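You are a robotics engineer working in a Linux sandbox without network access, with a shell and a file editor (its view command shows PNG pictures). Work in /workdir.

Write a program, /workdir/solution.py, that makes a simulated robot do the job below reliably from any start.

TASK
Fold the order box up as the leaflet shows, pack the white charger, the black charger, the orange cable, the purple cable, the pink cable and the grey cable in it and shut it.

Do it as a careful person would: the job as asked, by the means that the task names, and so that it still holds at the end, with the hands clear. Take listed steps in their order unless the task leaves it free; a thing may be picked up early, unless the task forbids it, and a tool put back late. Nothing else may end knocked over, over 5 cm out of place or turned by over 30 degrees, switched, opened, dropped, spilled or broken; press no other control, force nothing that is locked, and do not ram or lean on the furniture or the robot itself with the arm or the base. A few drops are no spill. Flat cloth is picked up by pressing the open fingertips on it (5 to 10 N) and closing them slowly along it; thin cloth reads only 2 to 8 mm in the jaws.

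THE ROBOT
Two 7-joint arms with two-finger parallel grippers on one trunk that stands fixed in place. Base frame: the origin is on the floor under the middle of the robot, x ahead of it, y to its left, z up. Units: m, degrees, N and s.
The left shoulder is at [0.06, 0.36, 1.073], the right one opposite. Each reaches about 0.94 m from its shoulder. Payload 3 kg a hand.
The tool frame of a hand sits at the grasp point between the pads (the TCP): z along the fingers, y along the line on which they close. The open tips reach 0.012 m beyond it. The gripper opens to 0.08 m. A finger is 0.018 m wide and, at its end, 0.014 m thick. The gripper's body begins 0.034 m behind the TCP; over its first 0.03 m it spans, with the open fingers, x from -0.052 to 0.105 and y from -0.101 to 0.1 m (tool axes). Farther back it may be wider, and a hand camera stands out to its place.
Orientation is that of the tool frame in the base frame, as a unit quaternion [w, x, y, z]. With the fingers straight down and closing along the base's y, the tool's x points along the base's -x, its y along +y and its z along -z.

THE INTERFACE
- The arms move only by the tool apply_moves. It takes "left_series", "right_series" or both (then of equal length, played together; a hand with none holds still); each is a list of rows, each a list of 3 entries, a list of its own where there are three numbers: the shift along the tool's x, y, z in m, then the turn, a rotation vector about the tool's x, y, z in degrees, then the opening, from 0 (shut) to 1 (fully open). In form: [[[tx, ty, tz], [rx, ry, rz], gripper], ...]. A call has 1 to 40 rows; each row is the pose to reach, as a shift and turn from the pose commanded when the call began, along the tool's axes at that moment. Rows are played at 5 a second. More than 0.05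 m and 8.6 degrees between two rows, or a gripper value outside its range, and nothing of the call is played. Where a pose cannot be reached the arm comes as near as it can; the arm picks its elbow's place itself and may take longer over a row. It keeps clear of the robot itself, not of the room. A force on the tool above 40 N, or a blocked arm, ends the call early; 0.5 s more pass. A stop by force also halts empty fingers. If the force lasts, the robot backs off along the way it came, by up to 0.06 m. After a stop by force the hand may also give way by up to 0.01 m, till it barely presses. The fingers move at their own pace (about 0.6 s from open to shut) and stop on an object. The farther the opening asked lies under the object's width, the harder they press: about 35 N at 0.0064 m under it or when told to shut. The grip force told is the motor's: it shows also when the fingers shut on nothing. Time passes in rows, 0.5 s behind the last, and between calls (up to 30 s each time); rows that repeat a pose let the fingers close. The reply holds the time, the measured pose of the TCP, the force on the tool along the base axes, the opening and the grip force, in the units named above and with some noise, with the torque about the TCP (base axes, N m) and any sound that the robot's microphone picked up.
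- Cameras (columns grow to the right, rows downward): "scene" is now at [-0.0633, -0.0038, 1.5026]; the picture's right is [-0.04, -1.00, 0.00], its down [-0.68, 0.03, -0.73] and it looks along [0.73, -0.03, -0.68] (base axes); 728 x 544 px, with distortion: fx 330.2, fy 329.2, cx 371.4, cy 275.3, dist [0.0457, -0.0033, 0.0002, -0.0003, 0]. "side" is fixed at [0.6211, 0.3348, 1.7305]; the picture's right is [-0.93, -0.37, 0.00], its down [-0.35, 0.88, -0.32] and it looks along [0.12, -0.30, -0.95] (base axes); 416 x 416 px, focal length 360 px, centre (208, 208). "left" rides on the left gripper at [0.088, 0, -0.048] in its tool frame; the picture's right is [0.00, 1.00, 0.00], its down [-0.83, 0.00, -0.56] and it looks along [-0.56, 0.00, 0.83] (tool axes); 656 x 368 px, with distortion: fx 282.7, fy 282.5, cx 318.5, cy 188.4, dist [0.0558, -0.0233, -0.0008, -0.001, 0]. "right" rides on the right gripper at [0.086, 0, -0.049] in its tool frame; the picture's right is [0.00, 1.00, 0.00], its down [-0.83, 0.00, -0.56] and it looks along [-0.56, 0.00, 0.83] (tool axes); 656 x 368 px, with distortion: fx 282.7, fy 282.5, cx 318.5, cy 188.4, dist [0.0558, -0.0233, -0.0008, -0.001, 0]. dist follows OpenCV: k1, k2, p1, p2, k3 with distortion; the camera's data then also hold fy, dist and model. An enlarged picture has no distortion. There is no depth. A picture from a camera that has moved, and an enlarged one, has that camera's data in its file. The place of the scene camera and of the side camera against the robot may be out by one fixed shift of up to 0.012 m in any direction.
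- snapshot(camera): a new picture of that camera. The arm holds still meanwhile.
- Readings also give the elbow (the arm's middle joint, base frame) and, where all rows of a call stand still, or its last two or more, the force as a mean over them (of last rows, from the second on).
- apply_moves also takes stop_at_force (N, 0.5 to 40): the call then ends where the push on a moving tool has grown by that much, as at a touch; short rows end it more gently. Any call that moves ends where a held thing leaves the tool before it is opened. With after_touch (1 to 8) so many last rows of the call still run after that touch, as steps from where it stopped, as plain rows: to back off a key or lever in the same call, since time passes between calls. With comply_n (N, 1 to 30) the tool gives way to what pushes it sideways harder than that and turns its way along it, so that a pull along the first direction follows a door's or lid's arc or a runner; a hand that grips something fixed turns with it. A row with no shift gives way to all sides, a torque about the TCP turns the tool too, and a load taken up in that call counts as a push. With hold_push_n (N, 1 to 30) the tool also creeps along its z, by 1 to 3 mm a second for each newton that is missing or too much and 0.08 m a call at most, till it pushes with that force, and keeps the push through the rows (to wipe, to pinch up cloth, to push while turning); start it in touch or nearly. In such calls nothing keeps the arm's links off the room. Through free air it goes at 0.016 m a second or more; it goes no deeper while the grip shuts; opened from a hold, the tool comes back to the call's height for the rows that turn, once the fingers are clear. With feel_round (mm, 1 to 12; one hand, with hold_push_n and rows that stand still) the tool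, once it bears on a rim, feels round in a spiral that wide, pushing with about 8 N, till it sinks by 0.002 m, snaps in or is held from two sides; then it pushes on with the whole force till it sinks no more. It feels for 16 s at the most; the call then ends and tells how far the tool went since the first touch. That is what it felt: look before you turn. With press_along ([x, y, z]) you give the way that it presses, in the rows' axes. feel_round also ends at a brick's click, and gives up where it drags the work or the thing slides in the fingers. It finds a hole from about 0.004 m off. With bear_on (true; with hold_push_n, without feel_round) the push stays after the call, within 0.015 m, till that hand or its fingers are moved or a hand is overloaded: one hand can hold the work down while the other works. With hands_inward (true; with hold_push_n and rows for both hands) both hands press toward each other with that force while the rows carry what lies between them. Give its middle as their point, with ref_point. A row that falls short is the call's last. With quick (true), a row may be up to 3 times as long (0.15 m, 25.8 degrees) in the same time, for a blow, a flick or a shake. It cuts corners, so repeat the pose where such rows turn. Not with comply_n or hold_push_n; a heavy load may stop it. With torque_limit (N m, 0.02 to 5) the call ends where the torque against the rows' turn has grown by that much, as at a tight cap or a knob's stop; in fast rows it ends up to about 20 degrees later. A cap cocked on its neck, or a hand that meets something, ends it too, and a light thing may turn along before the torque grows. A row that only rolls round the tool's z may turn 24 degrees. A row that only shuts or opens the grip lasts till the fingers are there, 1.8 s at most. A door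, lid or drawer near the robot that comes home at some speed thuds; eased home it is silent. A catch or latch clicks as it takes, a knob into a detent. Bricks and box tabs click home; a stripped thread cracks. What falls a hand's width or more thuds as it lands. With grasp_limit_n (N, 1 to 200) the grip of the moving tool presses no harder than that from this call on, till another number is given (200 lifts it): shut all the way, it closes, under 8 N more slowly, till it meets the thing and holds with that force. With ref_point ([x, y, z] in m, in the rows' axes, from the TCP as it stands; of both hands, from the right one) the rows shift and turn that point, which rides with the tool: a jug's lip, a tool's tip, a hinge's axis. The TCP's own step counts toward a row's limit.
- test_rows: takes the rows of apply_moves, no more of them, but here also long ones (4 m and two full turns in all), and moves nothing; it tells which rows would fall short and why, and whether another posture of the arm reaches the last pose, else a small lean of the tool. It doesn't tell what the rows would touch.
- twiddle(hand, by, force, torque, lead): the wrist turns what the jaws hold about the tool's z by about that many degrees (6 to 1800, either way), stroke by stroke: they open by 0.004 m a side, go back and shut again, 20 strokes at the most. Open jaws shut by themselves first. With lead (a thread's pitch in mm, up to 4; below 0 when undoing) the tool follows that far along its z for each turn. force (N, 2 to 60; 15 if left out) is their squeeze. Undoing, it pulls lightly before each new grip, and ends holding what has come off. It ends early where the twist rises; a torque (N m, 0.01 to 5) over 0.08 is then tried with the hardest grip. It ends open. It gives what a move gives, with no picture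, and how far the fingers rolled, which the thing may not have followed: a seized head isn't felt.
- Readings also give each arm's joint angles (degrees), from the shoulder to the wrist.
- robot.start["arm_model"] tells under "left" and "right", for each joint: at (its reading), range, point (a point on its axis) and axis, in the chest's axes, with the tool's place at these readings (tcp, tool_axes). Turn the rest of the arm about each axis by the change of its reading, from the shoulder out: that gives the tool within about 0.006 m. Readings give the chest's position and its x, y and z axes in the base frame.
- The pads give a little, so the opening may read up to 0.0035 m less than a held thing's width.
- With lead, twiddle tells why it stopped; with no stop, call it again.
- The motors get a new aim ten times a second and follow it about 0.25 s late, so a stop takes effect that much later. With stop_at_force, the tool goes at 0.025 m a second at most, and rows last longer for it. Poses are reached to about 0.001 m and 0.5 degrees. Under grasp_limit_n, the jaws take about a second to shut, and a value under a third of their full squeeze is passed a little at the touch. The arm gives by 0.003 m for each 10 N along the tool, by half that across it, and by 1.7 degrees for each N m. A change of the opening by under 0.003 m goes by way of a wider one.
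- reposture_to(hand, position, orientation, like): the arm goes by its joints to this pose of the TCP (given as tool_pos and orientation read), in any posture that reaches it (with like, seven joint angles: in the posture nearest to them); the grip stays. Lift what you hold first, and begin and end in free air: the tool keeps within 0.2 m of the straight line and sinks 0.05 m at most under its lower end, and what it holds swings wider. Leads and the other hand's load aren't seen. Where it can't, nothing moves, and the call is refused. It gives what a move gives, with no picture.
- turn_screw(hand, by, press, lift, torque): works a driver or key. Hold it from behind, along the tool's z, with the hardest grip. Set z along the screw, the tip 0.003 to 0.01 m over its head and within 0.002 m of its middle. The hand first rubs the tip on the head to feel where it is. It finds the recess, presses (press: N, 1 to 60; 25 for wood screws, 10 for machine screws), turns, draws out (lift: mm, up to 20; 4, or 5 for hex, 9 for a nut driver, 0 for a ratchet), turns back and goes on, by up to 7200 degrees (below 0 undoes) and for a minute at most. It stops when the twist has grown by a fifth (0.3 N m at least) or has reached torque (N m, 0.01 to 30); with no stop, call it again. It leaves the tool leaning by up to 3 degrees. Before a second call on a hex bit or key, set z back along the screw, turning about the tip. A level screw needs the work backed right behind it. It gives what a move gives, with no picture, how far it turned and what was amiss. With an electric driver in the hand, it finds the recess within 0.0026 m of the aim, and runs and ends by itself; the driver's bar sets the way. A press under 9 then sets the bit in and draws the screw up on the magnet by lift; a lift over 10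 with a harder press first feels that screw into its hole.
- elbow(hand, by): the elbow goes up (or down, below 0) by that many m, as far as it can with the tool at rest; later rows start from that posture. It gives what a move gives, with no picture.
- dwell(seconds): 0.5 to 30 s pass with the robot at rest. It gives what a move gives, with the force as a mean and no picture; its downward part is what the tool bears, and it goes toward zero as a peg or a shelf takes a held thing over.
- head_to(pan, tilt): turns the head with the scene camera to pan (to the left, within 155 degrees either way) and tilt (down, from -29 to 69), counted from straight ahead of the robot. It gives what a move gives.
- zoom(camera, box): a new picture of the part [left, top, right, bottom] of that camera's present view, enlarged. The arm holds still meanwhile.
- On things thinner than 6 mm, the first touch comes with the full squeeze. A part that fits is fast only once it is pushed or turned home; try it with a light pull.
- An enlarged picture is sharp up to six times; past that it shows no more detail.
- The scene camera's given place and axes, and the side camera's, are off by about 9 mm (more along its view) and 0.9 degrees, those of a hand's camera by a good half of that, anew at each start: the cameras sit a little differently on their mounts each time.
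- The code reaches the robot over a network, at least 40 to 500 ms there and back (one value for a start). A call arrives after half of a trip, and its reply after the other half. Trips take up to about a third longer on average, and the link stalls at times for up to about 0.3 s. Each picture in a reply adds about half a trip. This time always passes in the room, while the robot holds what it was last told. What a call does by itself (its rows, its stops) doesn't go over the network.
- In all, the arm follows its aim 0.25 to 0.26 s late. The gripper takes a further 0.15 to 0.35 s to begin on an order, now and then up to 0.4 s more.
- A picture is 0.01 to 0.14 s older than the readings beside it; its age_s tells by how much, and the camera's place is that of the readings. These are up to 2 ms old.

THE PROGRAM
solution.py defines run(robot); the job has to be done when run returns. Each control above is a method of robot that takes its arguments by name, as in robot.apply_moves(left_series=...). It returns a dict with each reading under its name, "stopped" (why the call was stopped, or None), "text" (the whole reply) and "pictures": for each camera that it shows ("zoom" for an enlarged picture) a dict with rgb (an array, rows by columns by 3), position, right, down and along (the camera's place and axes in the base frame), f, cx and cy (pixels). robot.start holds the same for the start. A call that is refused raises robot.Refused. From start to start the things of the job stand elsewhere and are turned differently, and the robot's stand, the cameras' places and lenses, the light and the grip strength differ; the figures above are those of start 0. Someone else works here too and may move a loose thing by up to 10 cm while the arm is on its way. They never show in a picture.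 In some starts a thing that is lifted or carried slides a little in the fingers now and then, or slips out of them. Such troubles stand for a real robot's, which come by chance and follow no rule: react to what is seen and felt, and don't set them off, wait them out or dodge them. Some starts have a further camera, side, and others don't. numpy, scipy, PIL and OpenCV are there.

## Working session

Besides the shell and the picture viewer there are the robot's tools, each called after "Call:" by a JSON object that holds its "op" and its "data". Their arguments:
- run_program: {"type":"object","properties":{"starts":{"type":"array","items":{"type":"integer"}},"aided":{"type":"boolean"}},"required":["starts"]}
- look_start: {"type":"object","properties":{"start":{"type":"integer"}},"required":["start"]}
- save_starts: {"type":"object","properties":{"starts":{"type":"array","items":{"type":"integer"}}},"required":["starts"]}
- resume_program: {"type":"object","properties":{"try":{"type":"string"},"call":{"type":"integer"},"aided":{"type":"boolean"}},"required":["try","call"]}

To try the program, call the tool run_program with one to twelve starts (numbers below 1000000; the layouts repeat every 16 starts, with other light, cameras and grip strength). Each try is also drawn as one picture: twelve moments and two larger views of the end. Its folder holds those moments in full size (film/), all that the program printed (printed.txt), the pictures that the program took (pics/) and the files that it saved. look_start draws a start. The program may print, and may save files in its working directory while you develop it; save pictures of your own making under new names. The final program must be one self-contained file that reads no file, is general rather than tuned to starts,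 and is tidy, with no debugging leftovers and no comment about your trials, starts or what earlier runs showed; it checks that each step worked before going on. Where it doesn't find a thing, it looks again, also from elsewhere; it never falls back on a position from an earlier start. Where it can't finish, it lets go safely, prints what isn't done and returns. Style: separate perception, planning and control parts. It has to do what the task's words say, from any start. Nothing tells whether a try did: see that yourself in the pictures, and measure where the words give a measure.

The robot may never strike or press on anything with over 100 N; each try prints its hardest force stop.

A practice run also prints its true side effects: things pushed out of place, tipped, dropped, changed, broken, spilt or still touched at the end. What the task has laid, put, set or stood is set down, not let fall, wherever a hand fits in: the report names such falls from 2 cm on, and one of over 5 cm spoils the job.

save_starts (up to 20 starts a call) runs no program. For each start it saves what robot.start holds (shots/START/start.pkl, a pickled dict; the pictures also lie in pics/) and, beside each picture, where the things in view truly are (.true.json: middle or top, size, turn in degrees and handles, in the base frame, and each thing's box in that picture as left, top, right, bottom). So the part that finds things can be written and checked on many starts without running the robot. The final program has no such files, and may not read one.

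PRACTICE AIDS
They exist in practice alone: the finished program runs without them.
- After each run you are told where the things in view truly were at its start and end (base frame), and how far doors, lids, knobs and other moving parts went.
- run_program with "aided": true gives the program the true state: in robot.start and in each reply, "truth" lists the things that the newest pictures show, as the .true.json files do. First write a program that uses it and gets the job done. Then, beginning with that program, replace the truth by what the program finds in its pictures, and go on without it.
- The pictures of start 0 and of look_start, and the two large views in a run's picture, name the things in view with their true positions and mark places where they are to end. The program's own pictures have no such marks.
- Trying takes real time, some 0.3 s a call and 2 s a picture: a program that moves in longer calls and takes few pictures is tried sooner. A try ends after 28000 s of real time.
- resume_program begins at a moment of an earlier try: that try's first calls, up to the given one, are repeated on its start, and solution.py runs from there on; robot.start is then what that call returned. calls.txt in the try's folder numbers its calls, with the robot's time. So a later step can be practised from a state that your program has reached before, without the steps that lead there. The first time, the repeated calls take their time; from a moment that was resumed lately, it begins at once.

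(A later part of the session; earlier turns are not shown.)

```bash
cd /workdir && cat src/d_control.py dev/dbg.py dev/c1.py dev/off.py dev/t.py dev/t2.py dev/vw.py dev/lg
```

```text
# ======================================================================================
# Control
# ======================================================================================

class Stopped(Failed):
    """A move ended before its last row."""


class Arms:
    """Plays absolute way points on the robot and keeps track of what it was told."""

    ROWS_A_CALL = 40

    def __init__(self, robot):
        self.robot = robot
        self.reply = robot.start
        self.told = {hand: self.pose(hand) for hand in HANDS}
        self.heard = []

    def pose(self, hand):
        w, x, y, z = self.reply[hand + "_orientation"]
        return Pose(np.array(self.reply[hand + "_tool_pos"]) * 1000,
                    Rotation.from_quat([x, y, z, w]).as_matrix(), self.gap(hand))

    def gap(self, hand):
        return float(np.clip(self.reply[hand + "_finger_gap"] * 1000, 0, FULL_GAP))

    def force(self, hand):
        return np.array(self.reply.get(hand + "_mean force", self.reply[hand + "_force"]))

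    def joints(self, hand):
        return np.array(self.reply[hand + "_joint angles"])

    def call(self, control, **arguments):
        reply = getattr(self.robot, control)(**arguments)
        if "left_tool_pos" in reply:
            self.reply = reply
        self.heard += [line for line in reply["text"].split("\n") if line.startswith("heard")]
        return reply

    def reposture(self, hand, pose, like):
        x, y, z, w = Rotation.from_matrix(pose.R).as_quat()
        try:
            reply = self.call("reposture_to", hand=hand, position=(pose.p / 1000).tolist(),
                              orientation=[float(v) for v in (w, x, y, z)],
                              like=[float(v) for v in like])
        except self.robot.Refused as refusal:
            raise Stopped(str(refusal)) from refusal
        if reply["stopped"]:
            self._adopt_measured(HANDS)
            raise Stopped(reply["stopped"])
        self.told[hand] = pose._replace(gap=self.told[hand].gap)

    def move(self, step=40.0, swing=8.0, settle=0, carrying=False, **arguments):
        """Moves through the way points given as `left` and `right`.

        A row is at most `step` mm and `swing` degrees long, and `settle` rows stand
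        still at the end. The robot also stops where card springs out from between the
        fingers; unless something is being carried, the move then goes on.
        """
        paths = {hand: list(arguments.pop(hand)) for hand in HANDS if hand in arguments}
        rows = self._rows(paths, step, swing)
        rows += [rows[-1]] * settle
        aims = dict(self.told)
        restarts = 0
        while rows:
            part = rows[:self.ROWS_A_CALL]
            series = {hand + "_series": [self._relative(hand, row[hand]) for row in part]
                      for hand in part[0]}
            reply = self.call("apply_moves", **series, **arguments)
            self.told.update(part[-1])
            if reply["stopped"]:
                self._adopt_measured(HANDS)
                row = re.search(r"row (\d+).*left the tool", reply["stopped"])
                restarts += 1
                if carrying or not row or restarts > 8:
                    raise Stopped(reply["stopped"])
                rest = rows[min(int(row.group(1)), len(rows)) - 1:]
                rows = self._rows({hand: [r.get(hand, aims[hand]) for r in rest]
                                   for hand in HANDS}, 1.5 * step, 8.4)
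            elif "out of reach" in reply["text"]:
                self._adopt_measured(part[0])
                raise Stopped("a pose is out of reach")
            else:
                rows = rows[len(part):]

    def grip(self, settle=3, **arguments):
        """Sets the opening of the hands given as `left` and `right`."""
        for hand in HANDS:
            if hand in arguments:
                arguments[hand] = [self.told[hand]._replace(gap=arguments[hand])]
        self.move(settle=settle, **arguments)

    def _rows(self, paths, step, swing):
        step = min(step, 48.0)
        count = max(len(path) for path in paths.values())
        now = {hand: self.told[hand] for hand in paths}
        rows = []
        for i in range(count):
            goal = {hand: path[min(i, len(path) - 1)] for hand, path in paths.items()}
            pieces = int(np.ceil(max(
                max(np.linalg.norm(goal[hand].p - now[hand].p) / step,
                    np.linalg.norm(turn_vector(now[hand].R.T @ goal[hand].R)) / swing, 0.5)
                for hand in paths)))
            rows += [{hand: between(now[hand], goal[hand], (k + 1) / pieces) for hand in paths}
                     for k in range(pieces)]
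            now = goal
        return rows

    def _relative(self, hand, pose):
        told = self.told[hand]
        return [(told.R.T @ (pose.p - told.p) / 1000).tolist(),
                turn_vector(told.R.T @ pose.R).tolist(),
                float(np.clip(pose.gap / FULL_GAP, 0, 1))]

    def _adopt_measured(self, hands):
        for hand in hands:
            self.told[hand] = self.pose(hand)._replace(gap=self.told[hand].gap)


import builtins, pickle, time
np.set_printoptions(precision=2,suppress=True,linewidth=220)
def log(*a):
    with open('log.txt','a') as f: builtins.print(*a,file=f)
SH={'left side':'LS','right side':'RS','left front ear':'LFE','right front ear':'RFE','left back ear':'LBE','right back ear':'RBE','front wall':'FW','wall top':'WT','inner wall':'IW','back wall':'BW','lid':'LID','left lid wing':'LW','right lid wing':'RW','lid flap':'FL'}
TRUTH={}
def note_truth(r):
    for t in r.get('truth') or []: TRUTH[t['name'].replace('order box ','')]=t
_call=Arms.call
COUNT=[0]
def dbg_call(self,control,**a):
    import sys
    r=_call(self,control,**a); note_truth(r); COUNT[0]+=1
    f=sys._getframe(1); names=[]
    while f is not None and len(names)<2:
        n=f.f_code.co_name
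        if n not in('move','grip','call','reposture','picture','<listcomp>','<lambda>','run','<module>'): names.append(f'{n}:{f.f_lineno}')
        f=f.f_back
    t={x['name'].replace('order box ',''):x for x in r.get('truth') or []}
    s=' '.join(f"{SH[n]}={t[n]['now']:.0f}" for n in SH if n in t and abs(t[n]['now'])>1.5)
    bx=TRUTH.get('order box'); hs=''
    B=Frame(bx['centre'][0]*1000,bx['centre'][1]*1000,740,bx['yaw']) if bx else Frame(0,0,740)
    if control in('snapshot','zoom'):
        key='zoom' if control=='zoom' else a['camera']
        p=dict(r['pictures'][key]); p['rgb']=cv2.imencode('.png',p['rgb'])[1]
        pickle.dump(dict(pic=p,camera=a['camera'],reply={k:v for k,v in self.reply.items() if k not in('pictures','truth','arm_model')},truth=dict(TRUTH),fresh=list(t),where=names),open(f"v{COUNT[0]:03d}_{a['camera']}.pkl",'wb'))
        hs=a['camera']
    else:
        for h in HANDS:
            F=self.force(h)
            if h+'_series' in a or a.get('hand')==h or np.linalg.norm(F)>2.5:
                hs+=f" {h[0]}:{','.join(f'{v:.0f}' for v in B.from_base(self.pose(h).p))} F{','.join(f'{v:.0f}' for v in B.R.T@F+0.0)} g{self.gap(h):.1f}"
                if control=='reposture_to' or JOINTS: hs+=' J'+','.join(f'{v:.0f}' for v in self.joints(h))
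    box=f"B{B.xy[0]:.0f},{B.xy[1]:.0f},{B.yaw:.0f}"+(f" tilt{bx['tilt']}" if bx['tilt'] else '') if 'order box' in t else ''
    log(f"{COUNT[0]} t{self.reply['time_s']:.0f} {'<'.join(names)} {box} {s} |{hs}".replace('-0,','0,').replace('-0 ','0 '))
    extra=[l for l in r['text'].split('\n') if not l.startswith(('left_','right_','chest','head','time','left joints allow','stops so far','right joints allow'))]
    if extra and control not in('snapshot','zoom'): log('    !!',[e[:220] for e in extra])
    return r
JOINTS=False
Arms.call=dbg_call
def run(robot):
    note_truth(robot.start); A=Arms(robot); table=Frame(0,0,740)
    A.call('snapshot',camera='scene')
    bx=TRUTH['order box']; B=Frame(bx['centre'][0]*1000,bx['centre'][1]*1000,740,bx['yaw'])
    SHO={'left':np.array([60,360.]),'right':np.array([60,-360.])}
    def view(h,xy,yaw,z):
        p=np.array(xy[:2])-0.3*z*towards(yaw); d=p-SHO[h]; n=np.linalg.norm(d)
        if n>750: p=SHO[h]+d*750/n
        return table.down(*p,z,yaw,80)
    park={'left':table.down(330,620,300,0,80),'right':table.down(330,-620,300,0,80)}
    A.move(left=[park['left']],right=[park['right']],settle=1)
    A.call('head_to',pan=0,tilt=45)
    p=A.call('snapshot',camera='scene')['pictures']['scene']
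    A.call('zoom',camera='scene',box=[p['cx']-230,p['cy']-130,p['cx']+110,p['cy']+124])
    A.call('zoom',camera='scene',box=[p['cx']-60,p['cy']-95,p['cx']+200,p['cy']+99])
    for h,yaws,at in(('left',(10,-50,-110),(0,74,0)),('right',(-10,50,110),(0,-90,0))):
        for y in yaws:
            A.move(**{h:[view(h,B.to_base(at),y,200)]},settle=1); A.call('snapshot',camera=h)
        if h=='left': A.move(left=[park['left']])
    A.move(right=[view('right',(720,-200),0,280)],settle=1); A.call('snapshot',camera='right')
    for n in ('white charger','grey cable'):
        A.move(right=[view('right',np.array(TRUTH[n]['centre'])*1000,0,100)],settle=1); A.call('snapshot',camera='right')
    log(TRUTH.get('box leaflet'))
import glob,pickle,time,sys
for f in sorted(glob.glob('/workdir/src/*.py')): exec(compile(open(f).read(),f,'exec'))
np.set_printoptions(precision=2,suppress=True,linewidth=220)
def load(f,mount=np.zeros(6),h=740):
    d=pickle.load(open(f,'rb')); d['pic']['rgb']=cv2.imdecode(d['pic']['rgb'],1)
    v=View(d['camera'],d['pic'],mount); v.balance(h); v.d=d; return v
def tframe(d,n='order box'):
    t=d['truth'][n]; return Frame(t['centre'][0]*1000,t['centre'][1]*1000,740,t['yaw'])
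def draw(v,box,reach=3):
    im=np.clip(v.colour*190,0,255).astype(np.uint8)[:,:,::-1].copy()
    cs,_=cv2.findContours(v.card.astype(np.uint8),cv2.RETR_LIST,cv2.CHAIN_APPROX_NONE); cv2.drawContours(im,cs,-1,(255,128,0),1)
    for o in face_outlines(v,box): cv2.polylines(im,[np.round(v.project(o)*8).astype(np.int32)],True,(0,0,255),1,cv2.LINE_AA,3)
    for e in Rim(v,box,reach).edge: cv2.circle(im,tuple(int(x) for x in np.round(e)),1,(0,255,0),-1)
    return im
def mont(ims,cols,out='/tmp/a.png',scale=1):
    W=max(i.shape[1] for i in ims); rows=[]
    for k in range(0,len(ims),cols):
        H=max(i.shape[0] for i in ims[k:k+cols]); r=np.zeros((H,W*cols,3),np.uint8)
        for j,i in enumerate(ims[k:k+cols]): r[:i.shape[0],j*W:j*W+i.shape[1]]=i if i.ndim==3 else i[...,None]
        rows.append(r)
    cv2.imwrite(out,cv2.resize(np.vstack(rows),None,fx=scale,fy=scale,interpolation=cv2.INTER_AREA))
exec(open('dev/off.py').read())
for run in sorted(glob.glob('runs/04[34]*')):
    t0=time.time()
    V=[load(f,h=750) for f in sorted(glob.glob(run+'/v*.pkl'))]
    sc=V[2]; T=tframe(sc.d)
    b=search_box(sc,Box(Frame(700,100,750),{}),range(-60,61,4)); 
    b,q0=fit_box([sc],b,height=True); bs=b; t1=time.time()
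    hv=V[4:10]
    b,q1=fit_box(hv,b,height=True,reach=30)
    b,q2=fit_box(hv,b,cameras=HANDS,height=True,reach=16); z=b.frame.origin[2]
    b,q3=fit_box(hv,Box(Frame(*b.frame.xy,740,b.frame.yaw),{}),cameras=HANDS,reach=10)
    for v in V[2:4]: v.mount_at(np.r_[v.axes@(b.frame.origin-bs.frame.origin),0,0,0])
    _,q4=fit_box(V[2:4],b,cameras=('scene',),place=False,reach=10)
    print(run[5:],bs.frame.origin-T.origin,f'{z:.0f}',b.frame.origin-T.origin,f'{b.frame.yaw-T.yaw:.1f}',np.array([q0,q1,q2,q3,q4]),hv[0].mount,hv[3].mount,sc.mount,f'{t1-t0:.1f} {time.time()-t1:.1f}')
    pickle.dump(dict(o=b.frame.origin,yaw=b.frame.yaw,left=hv[0].mount,right=hv[3].mount,scene=sc.mount),open(run+'/cal.pk','wb'))
mont([draw(v,b) for v in V[2:10]],3)
exec(open('dev/off.py').read())
res={}
for run in sorted(glob.glob('runs/04[34]*')):
    c=pickle.load(open(run+'/cal.pk','rb'))
    fs=sorted(glob.glob(run+'/v*.pkl')); TR=pickle.load(open(fs[-1],'rb'))['truth']
    for k in (3,10,11,12):
        f=fs[k]; v=load(f,c[f.split('_')[-1][:-4]])
        for n in GOODS:
            t=TR[n]; xy=np.array(t['centre'][:2])*1000
            if not v.shows(v.project(np.r_[xy,750]),35): continue
            it=find_item(v,n,740,*(((540,950),(-500,150)) if k==3 else (xy[0]+[-110,110],xy[1]+[-110,110])))
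            sc=find_item.score
            ring=xy+30*towards(np.arange(0,360,30)).T
            find_item(v,n,740,(540,950),(-500,150),[ring]); fal=find_item.score
            if it is None: print('miss',f,n,round(sc,2)); continue
            e=it.xy+8.5*towards(it.yaw)*(it.kind is CHARGER)-xy; ey=wrap(it.yaw-t['yaw'],360 if it.kind is CHARGER else 180)
            res.setdefault((min(k,11),n),[]).append((*e,ey,sc,fal))
            if np.linalg.norm(e)>5 or abs(ey)>7: print(f,n,e,ey,round(sc,2))
for k,v in sorted(res.items()):
    v=np.array(v); print(k,len(v),'med',np.median(v[:,:3],0),'mad',np.median(abs(v[:,:3]),0),'score',np.percentile(v[:,3],[0,50]),'false',np.percentile(v[:,4],[50,100]))
import sys,pickle,cv2,numpy as np
out,cols,scale=sys.argv[1],int(sys.argv[2]),float(sys.argv[3]); ims=[]
for f in sys.argv[4:]:
    d=pickle.load(open(f,'rb')); im=cv2.imdecode(d['pic']['rgb'],1)[:,:,::-1].copy()
    im=cv2.resize(im,None,fx=scale,fy=scale,interpolation=cv2.INTER_AREA)
    cv2.putText(im,f.split('/')[-2][4:]+' '+f.split('/')[-1][:-4],(3,14),0,0.5,(0,255,255),1); ims.append(im)
rows=[]
W=max(i.shape[1] for i in ims)
for k in range(0,len(ims),cols):
    H=max(i.shape[0] for i in ims[k:k+cols]); r=np.zeros((H,W*cols,3),np.uint8)
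    for j,i in enumerate(ims[k:k+cols]): r[:i.shape[0],j*W:j*W+i.shape[1]]=i
    rows.append(r)
cv2.imwrite(out,np.vstack(rows))
#!/bin/bash
d=$(ls -d /workdir/runs/* | tail -1)
sed -E 's/ (FW|WT|IW|BW|LID|LW|RW|FL|LFE|RFE|LBE|RBE)=-?0\b//g; s/ tilt 0//; s/\.0\b//g; s/, /,/g' $d/log.txt; tail -1 $d/calls.txt; date
```

```bash
cd /workdir && cat dev/lib0.py dev/lib1.py; for i in 5 6 7 8 9 10; do echo "#### e$i"; cat dev/e$i.py; done
```

```text
import numpy as np, pickle
from scipy.spatial.transform import Rotation as Ro
np.set_printoptions(precision=4,suppress=True,linewidth=200)
def quat(R):
    x=Ro.from_matrix(R).as_quat(); return [float(x[3]),float(x[0]),float(x[1]),float(x[2])]
def mat(q): return Ro.from_quat([q[1],q[2],q[3],q[0]]).as_matrix()
def rx(d): return Ro.from_euler('x',d,degrees=True).as_matrix()
def ry(d): return Ro.from_euler('y',d,degrees=True).as_matrix()
def rz(d): return Ro.from_euler('z',d,degrees=True).as_matrix()
R0=np.diag([-1.,1,-1])
class Bot:
    def __init__(s,robot):
        s.r=robot; s.last=robot.start; s.cmd={}; s.T={}
        for h in('left','right'): s.sync(h); 
        s.g={h:min(1,robot.start[h+'_finger_gap']/0.08) for h in('left','right')}
        s.note(robot.start)
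    def note(s,r):
        if 'left_tool_pos' in r: s.last=r
        for t in r.get('truth') or []: s.T[t['name'].replace('order box ','')]=t
        return r
    def sync(s,h):
        s.cmd[h]=(np.array(s.last[h+'_tool_pos']),mat(s.last[h+'_orientation']))
    def repo(s,h,p,R,**k):
        r=s.note(s.r.reposture_to(hand=h,position=[float(v) for v in p],orientation=quat(R),**k)); s.cmd[h]=(np.array(p,float),R); return r
    def move(s,left=None,right=None,step=0.03,ang=7,**kw):
        W={h:w for h,w in(('left',left),('right',right)) if w}
        n=len(next(iter(W.values())))
        cur={h:(*s.cmd[h],s.g[h]) for h in W}; rows={h:[] for h in W}
        for i in range(n):
            tg={};m=1
            for h in W:
                p,R,g=W[h][i]; c=cur[h]
                p=c[0] if p is None else np.array(p,float); R=c[1] if R is None else R; g=c[2] if g is None else g
                rv=Ro.from_matrix(c[1].T@R).as_rotvec()
                m=max(m,int(np.ceil(np.linalg.norm(p-c[0])/step)),int(np.ceil(np.degrees(np.linalg.norm(rv))/ang)))
                tg[h]=(p,R,g,rv)
            for h in W:
                c=cur[h];p,R,g,rv=tg[h]
                for k in range(1,m+1):
                    u=k/m; rows[h].append((c[0]+(p-c[0])*u,c[1]@Ro.from_rotvec(rv*u).as_matrix(),c[2]+(g-c[2])*u))
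                cur[h]=(p,R,g)
        N=len(next(iter(rows.values())))
        for a in range(0,N,40):
            args={}
            for h in W:
                p0,Rc=s.cmd[h]
                args[h+'_series']=[[(Rc.T@(p-p0)).tolist(),np.degrees(Ro.from_matrix(Rc.T@R).as_rotvec()).tolist(),float(np.clip(g,0,1))] for p,R,g in rows[h][a:a+40]]
            r=s.note(s.r.apply_moves(**args,**kw))
            for h in W:
                p,R,g=rows[h][a:a+40][-1]; s.cmd[h]=(p,R); s.g[h]=g
            extra=[l for l in r['text'].split('\n') if not l.startswith(('left_','right_','chest','head','time','left joints allow','stops so far','stopped in','right joints allow'))]
            if extra: print('   txt:',extra)
            if 'out of reach' in r['text'] and not r['stopped']: r['stopped']='short'
            if r['stopped']:
                print('   STOP',r['stopped'][:400])
                for h in (W if r['stopped']=='short' else ('left','right')): s.sync(h)
                break
        return r
    def snap(s,c): return s.note(s.r.snapshot(camera=c))
    def zoom(s,c,b): return s.note(s.r.zoom(camera=c,box=[float(v) for v in b]))
SH={'left side':'LS','right side':'RS','left front ear':'LFE','right front ear':'RFE','left back ear':'LBE','right back ear':'RBE','front wall':'FW','wall top':'WT','inner wall':'IW','back wall':'BW','lid':'LID','left lid wing':'LW','right lid wing':'RW','lid flap':'FL'}
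def rep(b,tag=''):
    r=b.last; t={x['name'].replace('order box ',''):x for x in r.get('truth') or []}
    bx=b.T['order box']
    s=' '.join(f"{SH[n]}={t[n]['now']:.0f}" for n in SH if n in t)
    hs=''
    for h in('left','right'):
        hs+=f" {h[0]}:{np.round(b.B.inv(r[h+'_tool_pos']),1).tolist()} F{np.round(b.B.R.T@np.array(r.get(h+'_mean force',r[h+'_force'])),1).tolist()} g{r[h+'_finger_gap']*1000:.1f}"
    print(f"{tag} t={r['time_s']} box={np.round(b.B.inv(bx['centre'])).tolist()} {bx['yaw']} tilt {bx['tilt']} | {s} |{hs}")
class Frame:
    def __init__(s,c,yaw): s.o=np.array([c[0],c[1],0.74]); s.R=rz(yaw); s.yaw=yaw
    def __call__(s,x,y,z): return s.o+s.R@np.array([x,y,z])/1000
    def inv(s,p): return s.R.T@(np.array(p)-s.o)*1000
def boxframe(b):
    t=b.T['order box']; b.B=Frame(t['centre'],t['yaw']); return b.B
def sind(a): return np.sin(np.radians(a))
def cosd(a): return np.cos(np.radians(a))
import builtins
def print(*a):
    with open('log.txt','a') as f: builtins.print(*a,file=f)
W=[(None,None,None)]
TIP=12.2; HW=8.6; TH=13.3
def T(b,x,y,z,yaw=0,gap=0,ax=0,ay=0,off=(0,0)):
    """finger-tip point (offset in box axes before tilt) at x,y,z; ax, ay: tilt about box x, y"""
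    R=rx(ax)@ry(ay); p=np.array([x,y,z])+R@np.array([-off[0],-off[1],TIP])
    return (b.B(*p),b.B.R@R@rz(yaw)@R0,gap/80)
def ang(b,n): return b.T[[k for k,v in SH.items() if v==n][0]]['now']
def fine(b):
    t={x['name'].replace('order box ',''):x for x in b.last['truth']}
    c=t['order box']; ys=[]
    for n,s in(('left side',180),('right side',0),('front wall',-90),('back wall',90)):
        if n in t:
            d=np.array(t[n]['pivot'])-c['centre']; ys.append((np.degrees(np.arctan2(d[1],d[0]))-s+180)%360-180)
    b.B=Frame(c['centre'],np.mean(ys+[c['yaw']]*2)); return b.B
def hold(b,h,x,y,yaw=0,gap=80,ax=0,ay=0,depth=10,z=3,off=(0,0)):
    k=dict(yaw=yaw,gap=gap,ax=ax,ay=ay,off=off)
    b.move(**{h:[T(b,x,y,z+15,**k)]+W},step=0.02)
    b.move(**{h:[T(b,x,y,z,**k),T(b,x-0.3*depth,y+(0.15 if h=='left' else -0.15)*depth,z-depth,**k)]+W*3},step=0.004); rep(b,'hold')
def look(b,cam='side',size=0.42,at=(0,60,30)):
    p=b.r.start['pictures'].get(cam) if cam in b.r.start['pictures'] else None
    if p is None or cam!='side':
        if not hasattr(b,'cams'): b.cams={}
        if cam not in b.cams: b.cams[cam]=b.snap(cam)['pictures'][cam]
        p=b.cams[cam]
    d=b.B(*at)-p['position']; z=d@p['along']; u=p['f']*(d@p['right'])/z+p['cx']; v=p['f']*(d@p['down'])/z+p['cy']; s=p['f']*size/z/2
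    H,Wd=p['rgb'].shape[:2]
    return b.zoom(cam,[max(0,u-s),max(0,v-s*H/Wd),min(Wd,u+s),min(H,v+s*H/Wd)])
def test(b,left=None,right=None):
    args={}
    for h,w in(('left',left),('right',right)):
        if w:
            p0,Rc=b.cmd[h]
            args[h+'_series']=[[(Rc.T@(p-p0)).tolist(),np.degrees(Ro.from_matrix(Rc.T@R).as_rotvec()).tolist(),float(g)] for p,R,g in w]
    return b.r.test_rows(**args)
def pair(b,pts,y=0,gap=80,wait=0,dy=0,ax=0):
    L=[T(b,x,y+dy,z,yaw=-180,gap=gap,ay=-t,ax=-ax,off=(-HW,0)) for x,z,t in pts]+W*wait
    R=[T(b,-x,y-dy,z,yaw=0,gap=gap,ay=t,ax=ax,off=(HW,0)) for x,z,t in pts]+W*wait
    return dict(left=L,right=R)
def drag(b,c,yaw,n=5):
    for k in range(n):
        B=fine(b); G=Frame(c,yaw)
        if np.linalg.norm(B.o-G.o)<0.008 and abs(B.yaw-yaw)<3: break
        hold(b,'left',0,40,depth=9)
        b.B=G
        b.move(left=[T(b,-2.7,41.3,-6,gap=80)],step=0.008,ang=2.5); rep(b,'drag')
        b.move(left=[T(b,0,40,15,gap=80)],step=0.008)
    fine(b)
def ear(b,h,sx,sy,yaw0,top=145,r=38,z=25,gap=14):
    def P(a,z=z,g=gap):
        u=np.array([-sx*sind(a),sy*cosd(a)]); n=np.array([sx*cosd(a),sy*sind(a)])
        p=np.array([sx*94,sy*83.3])+r*u-n*(gap/2-1.5)*min(1,max(a,0)/20)
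        return T(b,p[0],p[1],z,yaw=yaw0+sx*sy*a,gap=g)
    b.move(**{h:[P(0,75,40),W[0]]})
    b.move(**{h:[P(0,z,40),P(0)]},step=0.015); rep(b,'ear0')
    b.move(**{h:[P(a) for a in np.linspace(8,90,11)]},ang=8.4); rep(b,'ear90')
    b.move(**{h:[P(a) for a in np.linspace(97,top,8)]+W*2},ang=8.4); rep(b,'eartop')
    b.move(**{h:[P(a) for a in np.linspace(top-7,84,8)]+[P(84,z,30),P(84,75,30)]},ang=8.4); rep(b,'earrel')
def fwlift(b):
    P=lambda y,z,t=0: T(b,0,y,z,gap=0,ax=t,off=(0,TH))
    b.move(right=[P(-195,-0.7,-5),W[0],P(-187,-0.7,-5)]+W*3,step=0.003); rep(b,'pre')
    arc=lambda a,r,t: P(-86.5-r*cosd(a),r*sind(a)-0.7,t)
    b.move(right=[arc(3,100.5,-3),arc(6,100.5,0),arc(9,100.5,5)]+W*3); rep(b,'9')
    b.move(right=[arc(12,100.3,12),arc(15,100,20),arc(18,99.5,27)]+W*3); rep(b,'18')
    b.move(right=[arc(22,98,32),arc(26,96,35),arc(30,93,35)]+W*3); rep(b,'30')
    b.move(right=[arc(35,88,35),arc(40,83,35),arc(45,78,35)]+W*3); rep(b,'45')
def front(b,snap=False):
    g=40
    P=lambda y,z,t=0,g=g: T(b,0,y,z,gap=g,ax=t,off=(0,g/2+TH))
    def C(th,be,rho,t,g=g,n=1.5):
        ga=th+be
        return P(-86.5-50*cosd(th)-rho*cosd(ga)-n*sind(ga),1.5+50*sind(th)+rho*sind(ga)-n*cosd(ga),t,g)
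    b.move(right=[P(-195,-0.7,-5),W[0],P(-187,-0.7,-5)]+W*3,step=0.003); rep(b,'pre')
    b.move(right=[C(0,be,50,-4,n=2) for be in (5,10,15,20,25,30)]+W*3); rep(b,'b30')
    b.move(right=[C(0,38,49,0),C(0,46,47,3),C(0,54,44,6),C(0,62,41,9),C(0,70,38,12),C(0,80,37,15)]+W*3); rep(b,'b80')
    for t0 in (0,30,60):
        b.move(right=[C(th,80-th/9,37,15) for th in np.linspace(t0+6,t0+30,5)]+W*3); rep(b,f'th{t0+30}')
        if snap: b.snap('right')
    def Q(yL,yT,z,t):
        gap=(yL-yT)/cosd(t)
        return T(b,0,yL,z,gap=gap,ax=t,off=(0,gap/2))
    for q in ((-52,-94,62,15),(-48,-90,53,15),(-51,-89,39,15),(-61,-89,27,10),(-71,-89,23,5),(-78,-88,21,0)):
        r=b.move(right=[Q(*q)]+W*4,step=0.004); rep(b,f'q{q}')
        if snap: b.snap('right')
    b.move(right=[(None,None,0)]+W*4); rep(b,'pinch')
    b.move(right=[(None,None,0.4)]+W*4); rep(b,'open')
def ear2(b,h,sx,sy,yaw,gaps=(16,),z=28,r=40):
    def P(xa,y,xb,z=z):
        return T(b,sx*(xa+xb)/2,sy*y,z,yaw=yaw,gap=xb-xa)
    b.move(**{h:[P(125,83.3+r,150,75),W[0]]})
    b.move(**{h:[P(125,83.3+r,150)]},step=0.015)
    pts=[P(105,83.3+r,135),P(85,83.3+r*0.95,125),P(68,83.3+r*0.72,112),P(58,83.3+10,104),P(60,83.3-12,98),P(68,83.3-28,94)]
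    b.move(**{h:pts+W*2},step=0.008); rep(b,'hook')
    for g in gaps:
        b.move(**{h:[P(93-g,83.3-36,93)]+W*5},step=0.008); rep(b,f'g{g}')
        b.move(**{h:[P(66,83.3-26,96),P(56,83.3-10,102),P(56,83.3+22,106)]+W*2},step=0.008); rep(b,'rel')
        if g!=gaps[-1]: b.move(**{h:pts[-2:]},step=0.008)
    b.move(**{h:[P(56,83.3+22,106,75)]})
def ear3(b,h,sx,sy,yaw,gaps=(16,),z=16,r=40):
    def P(xa,y,xb,z=z):
        return T(b,sx*(xa+xb)/2,sy*y,z,yaw=yaw,gap=xb-xa)
    def A(a,z=z,out=0,gap=46):
        u=np.array([-sx*sind(a),sy*cosd(a)]); n=np.array([sx*cosd(a),sy*sind(a)])
        p=np.array([sx*93,sy*83.3])+(r-6.6-gap/2)*u+n*(HW+1.5+out)
        return T(b,p[0],p[1],z,yaw=yaw+sx*sy*(a-90),gap=gap,ay=-out/4*(sx>0))
    b.move(**{h:[A(15,70,32),W[0]]})
    b.move(**{h:[A(15,z,32)]},step=0.015)
    b.move(**{h:[A(20,z,6)]+[A(a) for a in np.linspace(28,90,9)]+W*2},step=0.008,ang=8.4); rep(b,'e90')
    pts=[P(60,83.3-8,100),P(68,83.3-26,95)]
    b.move(**{h:pts+W*2},step=0.008); rep(b,'hook')
    for g in gaps:
        b.move(**{h:[P(93-g,83.3-36,93)]+W*5},step=0.008); rep(b,f'g{g}')
        b.move(**{h:[P(66,83.3-26,96),P(56,83.3-10,102),P(56,83.3+22,106)]+W*2},step=0.008); rep(b,'rel')
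        if g!=gaps[-1]: b.move(**{h:pts},step=0.008)
    b.move(**{h:[P(56,83.3+22,106,70)]})
def front2(b,snap=False):
    P=lambda y,z,t=0,g=0: T(b,0,y,z,gap=g,ax=t,off=(0,g/2+TH))
    b.move(right=[P(-195,-0.7,-5),W[0],P(-188,-0.7,-5)]+W*3,step=0.003); rep(b,'pre')
    arc=lambda a,r,t,g=0: P(-86.5-r*cosd(a),r*sind(a)-0.7,t,g)
    b.move(right=[arc(3,101.5,-3),arc(6,101.5,0),arc(9,101.5,5)]+W*3); rep(b,'9')
    b.move(right=[arc(12,101.3,12),arc(15,101,20),arc(18,100.5,25)]+W*3); rep(b,'18')
    b.move(right=[arc(22,99.5,30),arc(26,98,32),arc(30,95,33)]+W*3); rep(b,'30')
    b.move(right=[arc(35,90,35),arc(40,86,35),arc(45,82,35)]+W*3); rep(b,'45')
    b.move(right=[arc(a,82,35) for a in range(50,61,5)]+W*3); rep(b,'60')
    b.move(right=[arc(a,82+(a-60)/4,35-(a-60)*2/3,(a-60)*1.5) for a in range(65,91,5)]+W*3); rep(b,'90')
    def Q(yL,yT,z,t):
        gap=(yL-yT)/cosd(t)
        return T(b,0,yL,z,gap=gap,ax=t,off=(0,gap/2))
    for q in ((-90,-135,86,15),(-76,-122,79,15),(-60,-106,68,15),(-50,-94,55,15),(-51,-89,39,15),(-61,-89,27,10),(-71,-89,23,5),(-78,-88,21,0)):
        r=b.move(right=[Q(*q)]+W*4,step=0.004); rep(b,f'q{q}')
        if snap: b.snap('right')
    b.move(right=[(None,None,0)]+W*4); rep(b,'pinch')
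    b.move(right=[(None,None,0.4)]+W*4); rep(b,'open')
def G(b,tip,a,cam,gap):
    a=np.array(a,float); a/=np.linalg.norm(a); x=np.array(cam,float); x=x-a*(a@x); x/=np.linalg.norm(x)
    return (b.B(*(np.array(tip)-a*TIP)),b.B.R@np.stack([x,np.cross(a,x),a],1),gap/80)
def U(a): return np.array([0,cosd(a),sind(a)])
def N(a): return np.array([0,-sind(a),cosd(a)])
X=np.array([1.,0,0])
def lidpt(bw,lid,l,n=0): return np.array([0,86.5,1.5])+50*U(bw)+l*U(bw+lid)+n*N(bw+lid)
def flappose(b,bw,lid,fl,gap,out=0):
    t=bw+lid+fl; a=-X*cosd(35)-U(t)*sind(35)
    return G(b,lidpt(bw,lid,163.5)+21*U(t)+58*X-a*out,a,U(t),gap)
def wingpose(b,sx,bw,lid,w,gap,out=0,l=100):
    d=sx*X*cosd(w)+N(bw+lid)*sind(w)
    return G(b,lidpt(bw,lid,l)+sx*87*X+d*(22+out),-d,U(bw+lid),gap)
def clamppose(b,sx,bw,lid,x,l=118,n=25):
    return G(b,lidpt(bw,lid,l,n)+sx*x*X,-sx*X,U(bw+lid-80),0)
def lidang(b):
    t={x['name'].replace('order box ',''):x for x in b.last['truth']}
    if 'lid' not in t:
        print('no lid',t.get('back wall',{}).get('now'),b.B.inv(t['lid flap']['pivot']) if 'lid flap' in t else None); return 45,0
    p=b.B.inv(t['lid']['pivot']); bw=np.degrees(np.arctan2(p[2]-1.5,p[1]-86.5))
    if 'back wall' in t: bw=t['back wall']['now']
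    print('bw,lid',bw,t['lid']['now']); return bw,t['lid']['now']
#### e5
def run(robot):
    b=Bot(robot); fine(b)
    b.move(left=[T(b,0,30,100,gap=80)],right=[([0.5,-0.25,0.95],R0,0)])
    b.snap('left')
    drag(b,[0.635,0.06],25)
    b.move(left=[T(b,80,40,80,yaw=-90,gap=80),T(b,150,20,50,yaw=-180,gap=80)],right=[T(b,-200,-150,100),T(b,-170,0,60)]); rep(b)
    look(b)
    k=dict(y=20)
    b.move(**pair(b,[(148,15,6)],wait=1,**k),step=0.02)
    b.move(**pair(b,[(148,-0.7,6)],wait=2,**k),step=0.004); rep(b,'down')
    for x in (142,140,138):
        b.move(**pair(b,[(x,-0.7,6)],wait=3,**k),step=0.002); rep(b,f'in{x}')
    b.move(**pair(b,[(138,15,6)],wait=3,**k),step=0.005); rep(b,'up')
    for x in (136,134,132,130):
        r=b.move(**pair(b,[(x,15+(138-x),6)],wait=3,**k),step=0.002); rep(b,f'in{x}')
        if r['stopped']: return
    look(b)
    for a in (45,60,75,90,100,110,120,128):
        r=b.move(**pair(b,[(91.5+45*cosd(a),45*sind(a),0)],wait=3,**k),step=0.004); rep(b,f'a{a}')
        if r['stopped']: break
    look(b)
    b.move(**pair(b,[(125,45,0)],wait=3,**k),step=0.01); rep(b,'rel')
    for t in (0,-10,-20,-30):
      for dy in (0,20,35):
        print(t,dy,test(b,**pair(b,[(x,40,t) for x in range(130,30,-10)],dy=dy))['text'][:150])
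#### e6
def run(robot):
    b=Bot(robot); fine(b)
    b.snap('left');b.snap('right')
    k=dict(y=0,dy=35)
    def arc(a,r=40):
        if a<=90: return (91.5+50*cosd(a)+1.5*sind(a),min(40,45*sind(a)),-10)
        return (91.5+r*cosd(a)+1.5*sind(a),1.5+r*sind(a)-1.5*cosd(a),-10-min(a-90,40)*0.5)
    def J(): print('   J',b.last['left_joint angles'],b.last['right_joint angles'])
    b.move(**pair(b,[(127,36,-10)],wait=3,**k),step=0.005); rep(b,'st');J()
    for top,dw in ((95,30),(95,0),(95,0),(120,0),(135,0),(150,0),(165,0),(178,0),(178,20)):
        r=b.move(**pair(b,[arc(a) for a in np.linspace(70,top,6)],wait=3,**k),step=0.008); rep(b,f'a{top}');J()
        if dw: b.note(robot.dwell(seconds=dw)); b.note(robot.dwell(seconds=2)); rep(b,'dwell')
        if top>160: look(b)
        r=b.move(**pair(b,[arc(a) for a in np.linspace(top,58,6)],wait=3,**k),step=0.008); rep(b,f'rel')
#### e7
def run(robot):
    b=Bot(robot); fine(b)
    b.snap('left');b.snap('right')
    b.move(**pair(b,[(130,80,0)],dy=35))
    b.move(left=[T(b,0,190,70,yaw=-90,gap=70,ax=-10)],right=[T(b,-130,-120,80,gap=40)]); fine(b); rep(b)
    hold(b,'left',0,190,yaw=-90,depth=6,gap=70,ax=-10,off=(0,HW))
    ear3(b,'right',-1,-1,90,(10,))
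    ear3(b,'right',1,-1,90,(10,))
    b.move(left=[T(b,0,190,75,yaw=-90,gap=80)],right=[T(b,0,-165,75,yaw=90,gap=70,ax=10)]); fine(b); rep(b)
    hold(b,'right',0,-165,yaw=90,depth=5,gap=70,ax=10,off=(0,-HW))
    ear3(b,'left',-1,1,-90,(10,))
    ear3(b,'left',1,1,-90,(10,))
    Y=78
    b.move(left=[T(b,0,Y,70,yaw=-90),T(b,0,Y,25,yaw=-90)],right=[T(b,0,-170,30,yaw=90),T(b,0,-210,15)]); b.snap('left');b.snap('right'); fine(b); rep(b,'over')
    b.move(left=[T(b,-0.5,Y+4,6,yaw=-90),T(b,-1,Y-4,1,yaw=-90),T(b,-2,Y-3,-7,yaw=-90)]+W*3,step=0.003); rep(b,f'z')
    front2(b,True)
    b.move(right=[T(b,0,-83,70,gap=32),T(b,0,-150,100,gap=32)],left=[T(b,0,Y,30,yaw=-90),T(b,0,Y,100,yaw=-90)]); rep(b,'end')
    b.snap('left');b.snap('right')
#### e8
def run(robot):
    b=Bot(robot); fine(b)
    b.move(**pair(b,[(125,80,-10)],dy=35)); b.snap('left');b.snap('right')
    b.move(**pair(b,[(125,38,-10),(92,38,-10),(92,38,-10),(92,38,-10),(110,38,-10),(125,80,0)],dy=35),step=0.01); rep(b,'st')
    Y=82
    b.move(left=[T(b,0,Y,100,yaw=-90),T(b,0,Y,25,yaw=-90)],right=[T(b,0,-230,80,gap=40),T(b,0,-230,15,gap=40)]); b.snap('left');b.snap('right'); fine(b); rep(b,'over')
    b.move(left=[T(b,-0.5,Y,3,yaw=-90),T(b,-2,Y-3,-7,yaw=-90)]+W*3,step=0.004); rep(b,f'z')
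    front(b,True)
    b.move(right=[T(b,0,-83,70,gap=32),T(b,0,-150,100,gap=32)],left=[T(b,0,Y,30,yaw=-90),T(b,0,Y,100,yaw=-90)]); rep(b,'end')
    b.snap('left');b.snap('right')
#### e9
def run(robot):
    b=Bot(robot); fine(b); b.snap('right')
    g=30
    P=lambda y,z,t=0,g=g: T(b,0,y,z,gap=g,ax=t,off=(0,g/2+TH))
    def C(th,be,rho,t,g=g,n=1.5):
        ga=th+be
        return P(-86.5-50*cosd(th)-rho*cosd(ga)-n*sind(ga),1.5+50*sind(th)+rho*sind(ga)-n*cosd(ga),t,g)
    b.move(right=[P(-195,70,0),P(-195,12,0),W[0]]); rep(b,'low')
    b.move(right=[P(-180,12,0),P(-165,24,5),C(0,75,35,12)]+W*3,step=0.006); rep(b,'b75')
    for t0 in (0,15,30,45,60,75):
        b.move(right=[C(th,75-th/18,35,15,30+th/6) for th in np.linspace(t0+5,t0+15,3)]+W*3); rep(b,f'th{t0+15}')
        if t0%30: b.snap('right')
    def Q(yL,yT,z,t):
        gap=(yL-yT)/cosd(t)
        return T(b,0,yL,z,gap=gap,ax=t,off=(0,gap/2))
    for q in ((-52,-94,62,15),(-48,-90,53,15),(-51,-89,39,15),(-61,-89,27,10),(-71,-89,23,5),(-78,-88,21,0)):
        r=b.move(right=[Q(*q)]+W*4,step=0.004); rep(b,f'q{q}')
        b.snap('right')
    b.move(right=[(None,None,0)]+W*4); rep(b,'pinch')
    b.move(right=[(None,None,0.4)]+W*4); rep(b,'open')
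    b.move(right=[T(b,0,-83,70,gap=32),T(b,0,-150,100,gap=32)]+W*2,left=[T(b,0,75,40,yaw=-90),T(b,0,75,110,yaw=-90)]+W*2); rep(b,'end')
    b.snap('left');b.snap('right')
#### e10
def run(robot):
    b=Bot(robot); b.snap('right'); fine(b); rep(b,'s')
    def Q(yL,yT,z,t,x=0):
        gap=(yL-yT)/cosd(t)
        return T(b,x,yL,z,gap=gap,ax=t,off=(0,gap/2))
    b.move(left=[T(b,0,75,70,yaw=-90),T(b,0,130,70,yaw=-90,gap=80,ax=-25)])
    b.move(right=[Q(-67,-89,27,0),Q(-65,-89,18,0)]+W*4,step=0.004); rep(b,'open')
    r=b.move(right=[T(b,0,-82,18,gap=0)]+W*5,step=0.004); rep(b,f'p')
    b.move(right=[(None,None,0)]+W*4,grasp_limit_n=9); rep(b,'light'); print(b.last['right_grip_force'])
    for z in (14,10,6,2,-2,-5):
        b.move(right=[T(b,0,-82,z,gap=0)]+W*3,step=0.004); rep(b,f'z{z}')
    look(b,'left',0.22,(0,-80,20))
    b.move(right=[(None,None,0.3)]+W*4); rep(b,'open')
    b.move(right=[T(b,0,-82,18,gap=24)]+W*3,step=0.004); rep(b,f'up')
    look(b,'left',0.22,(0,-80,20))
```

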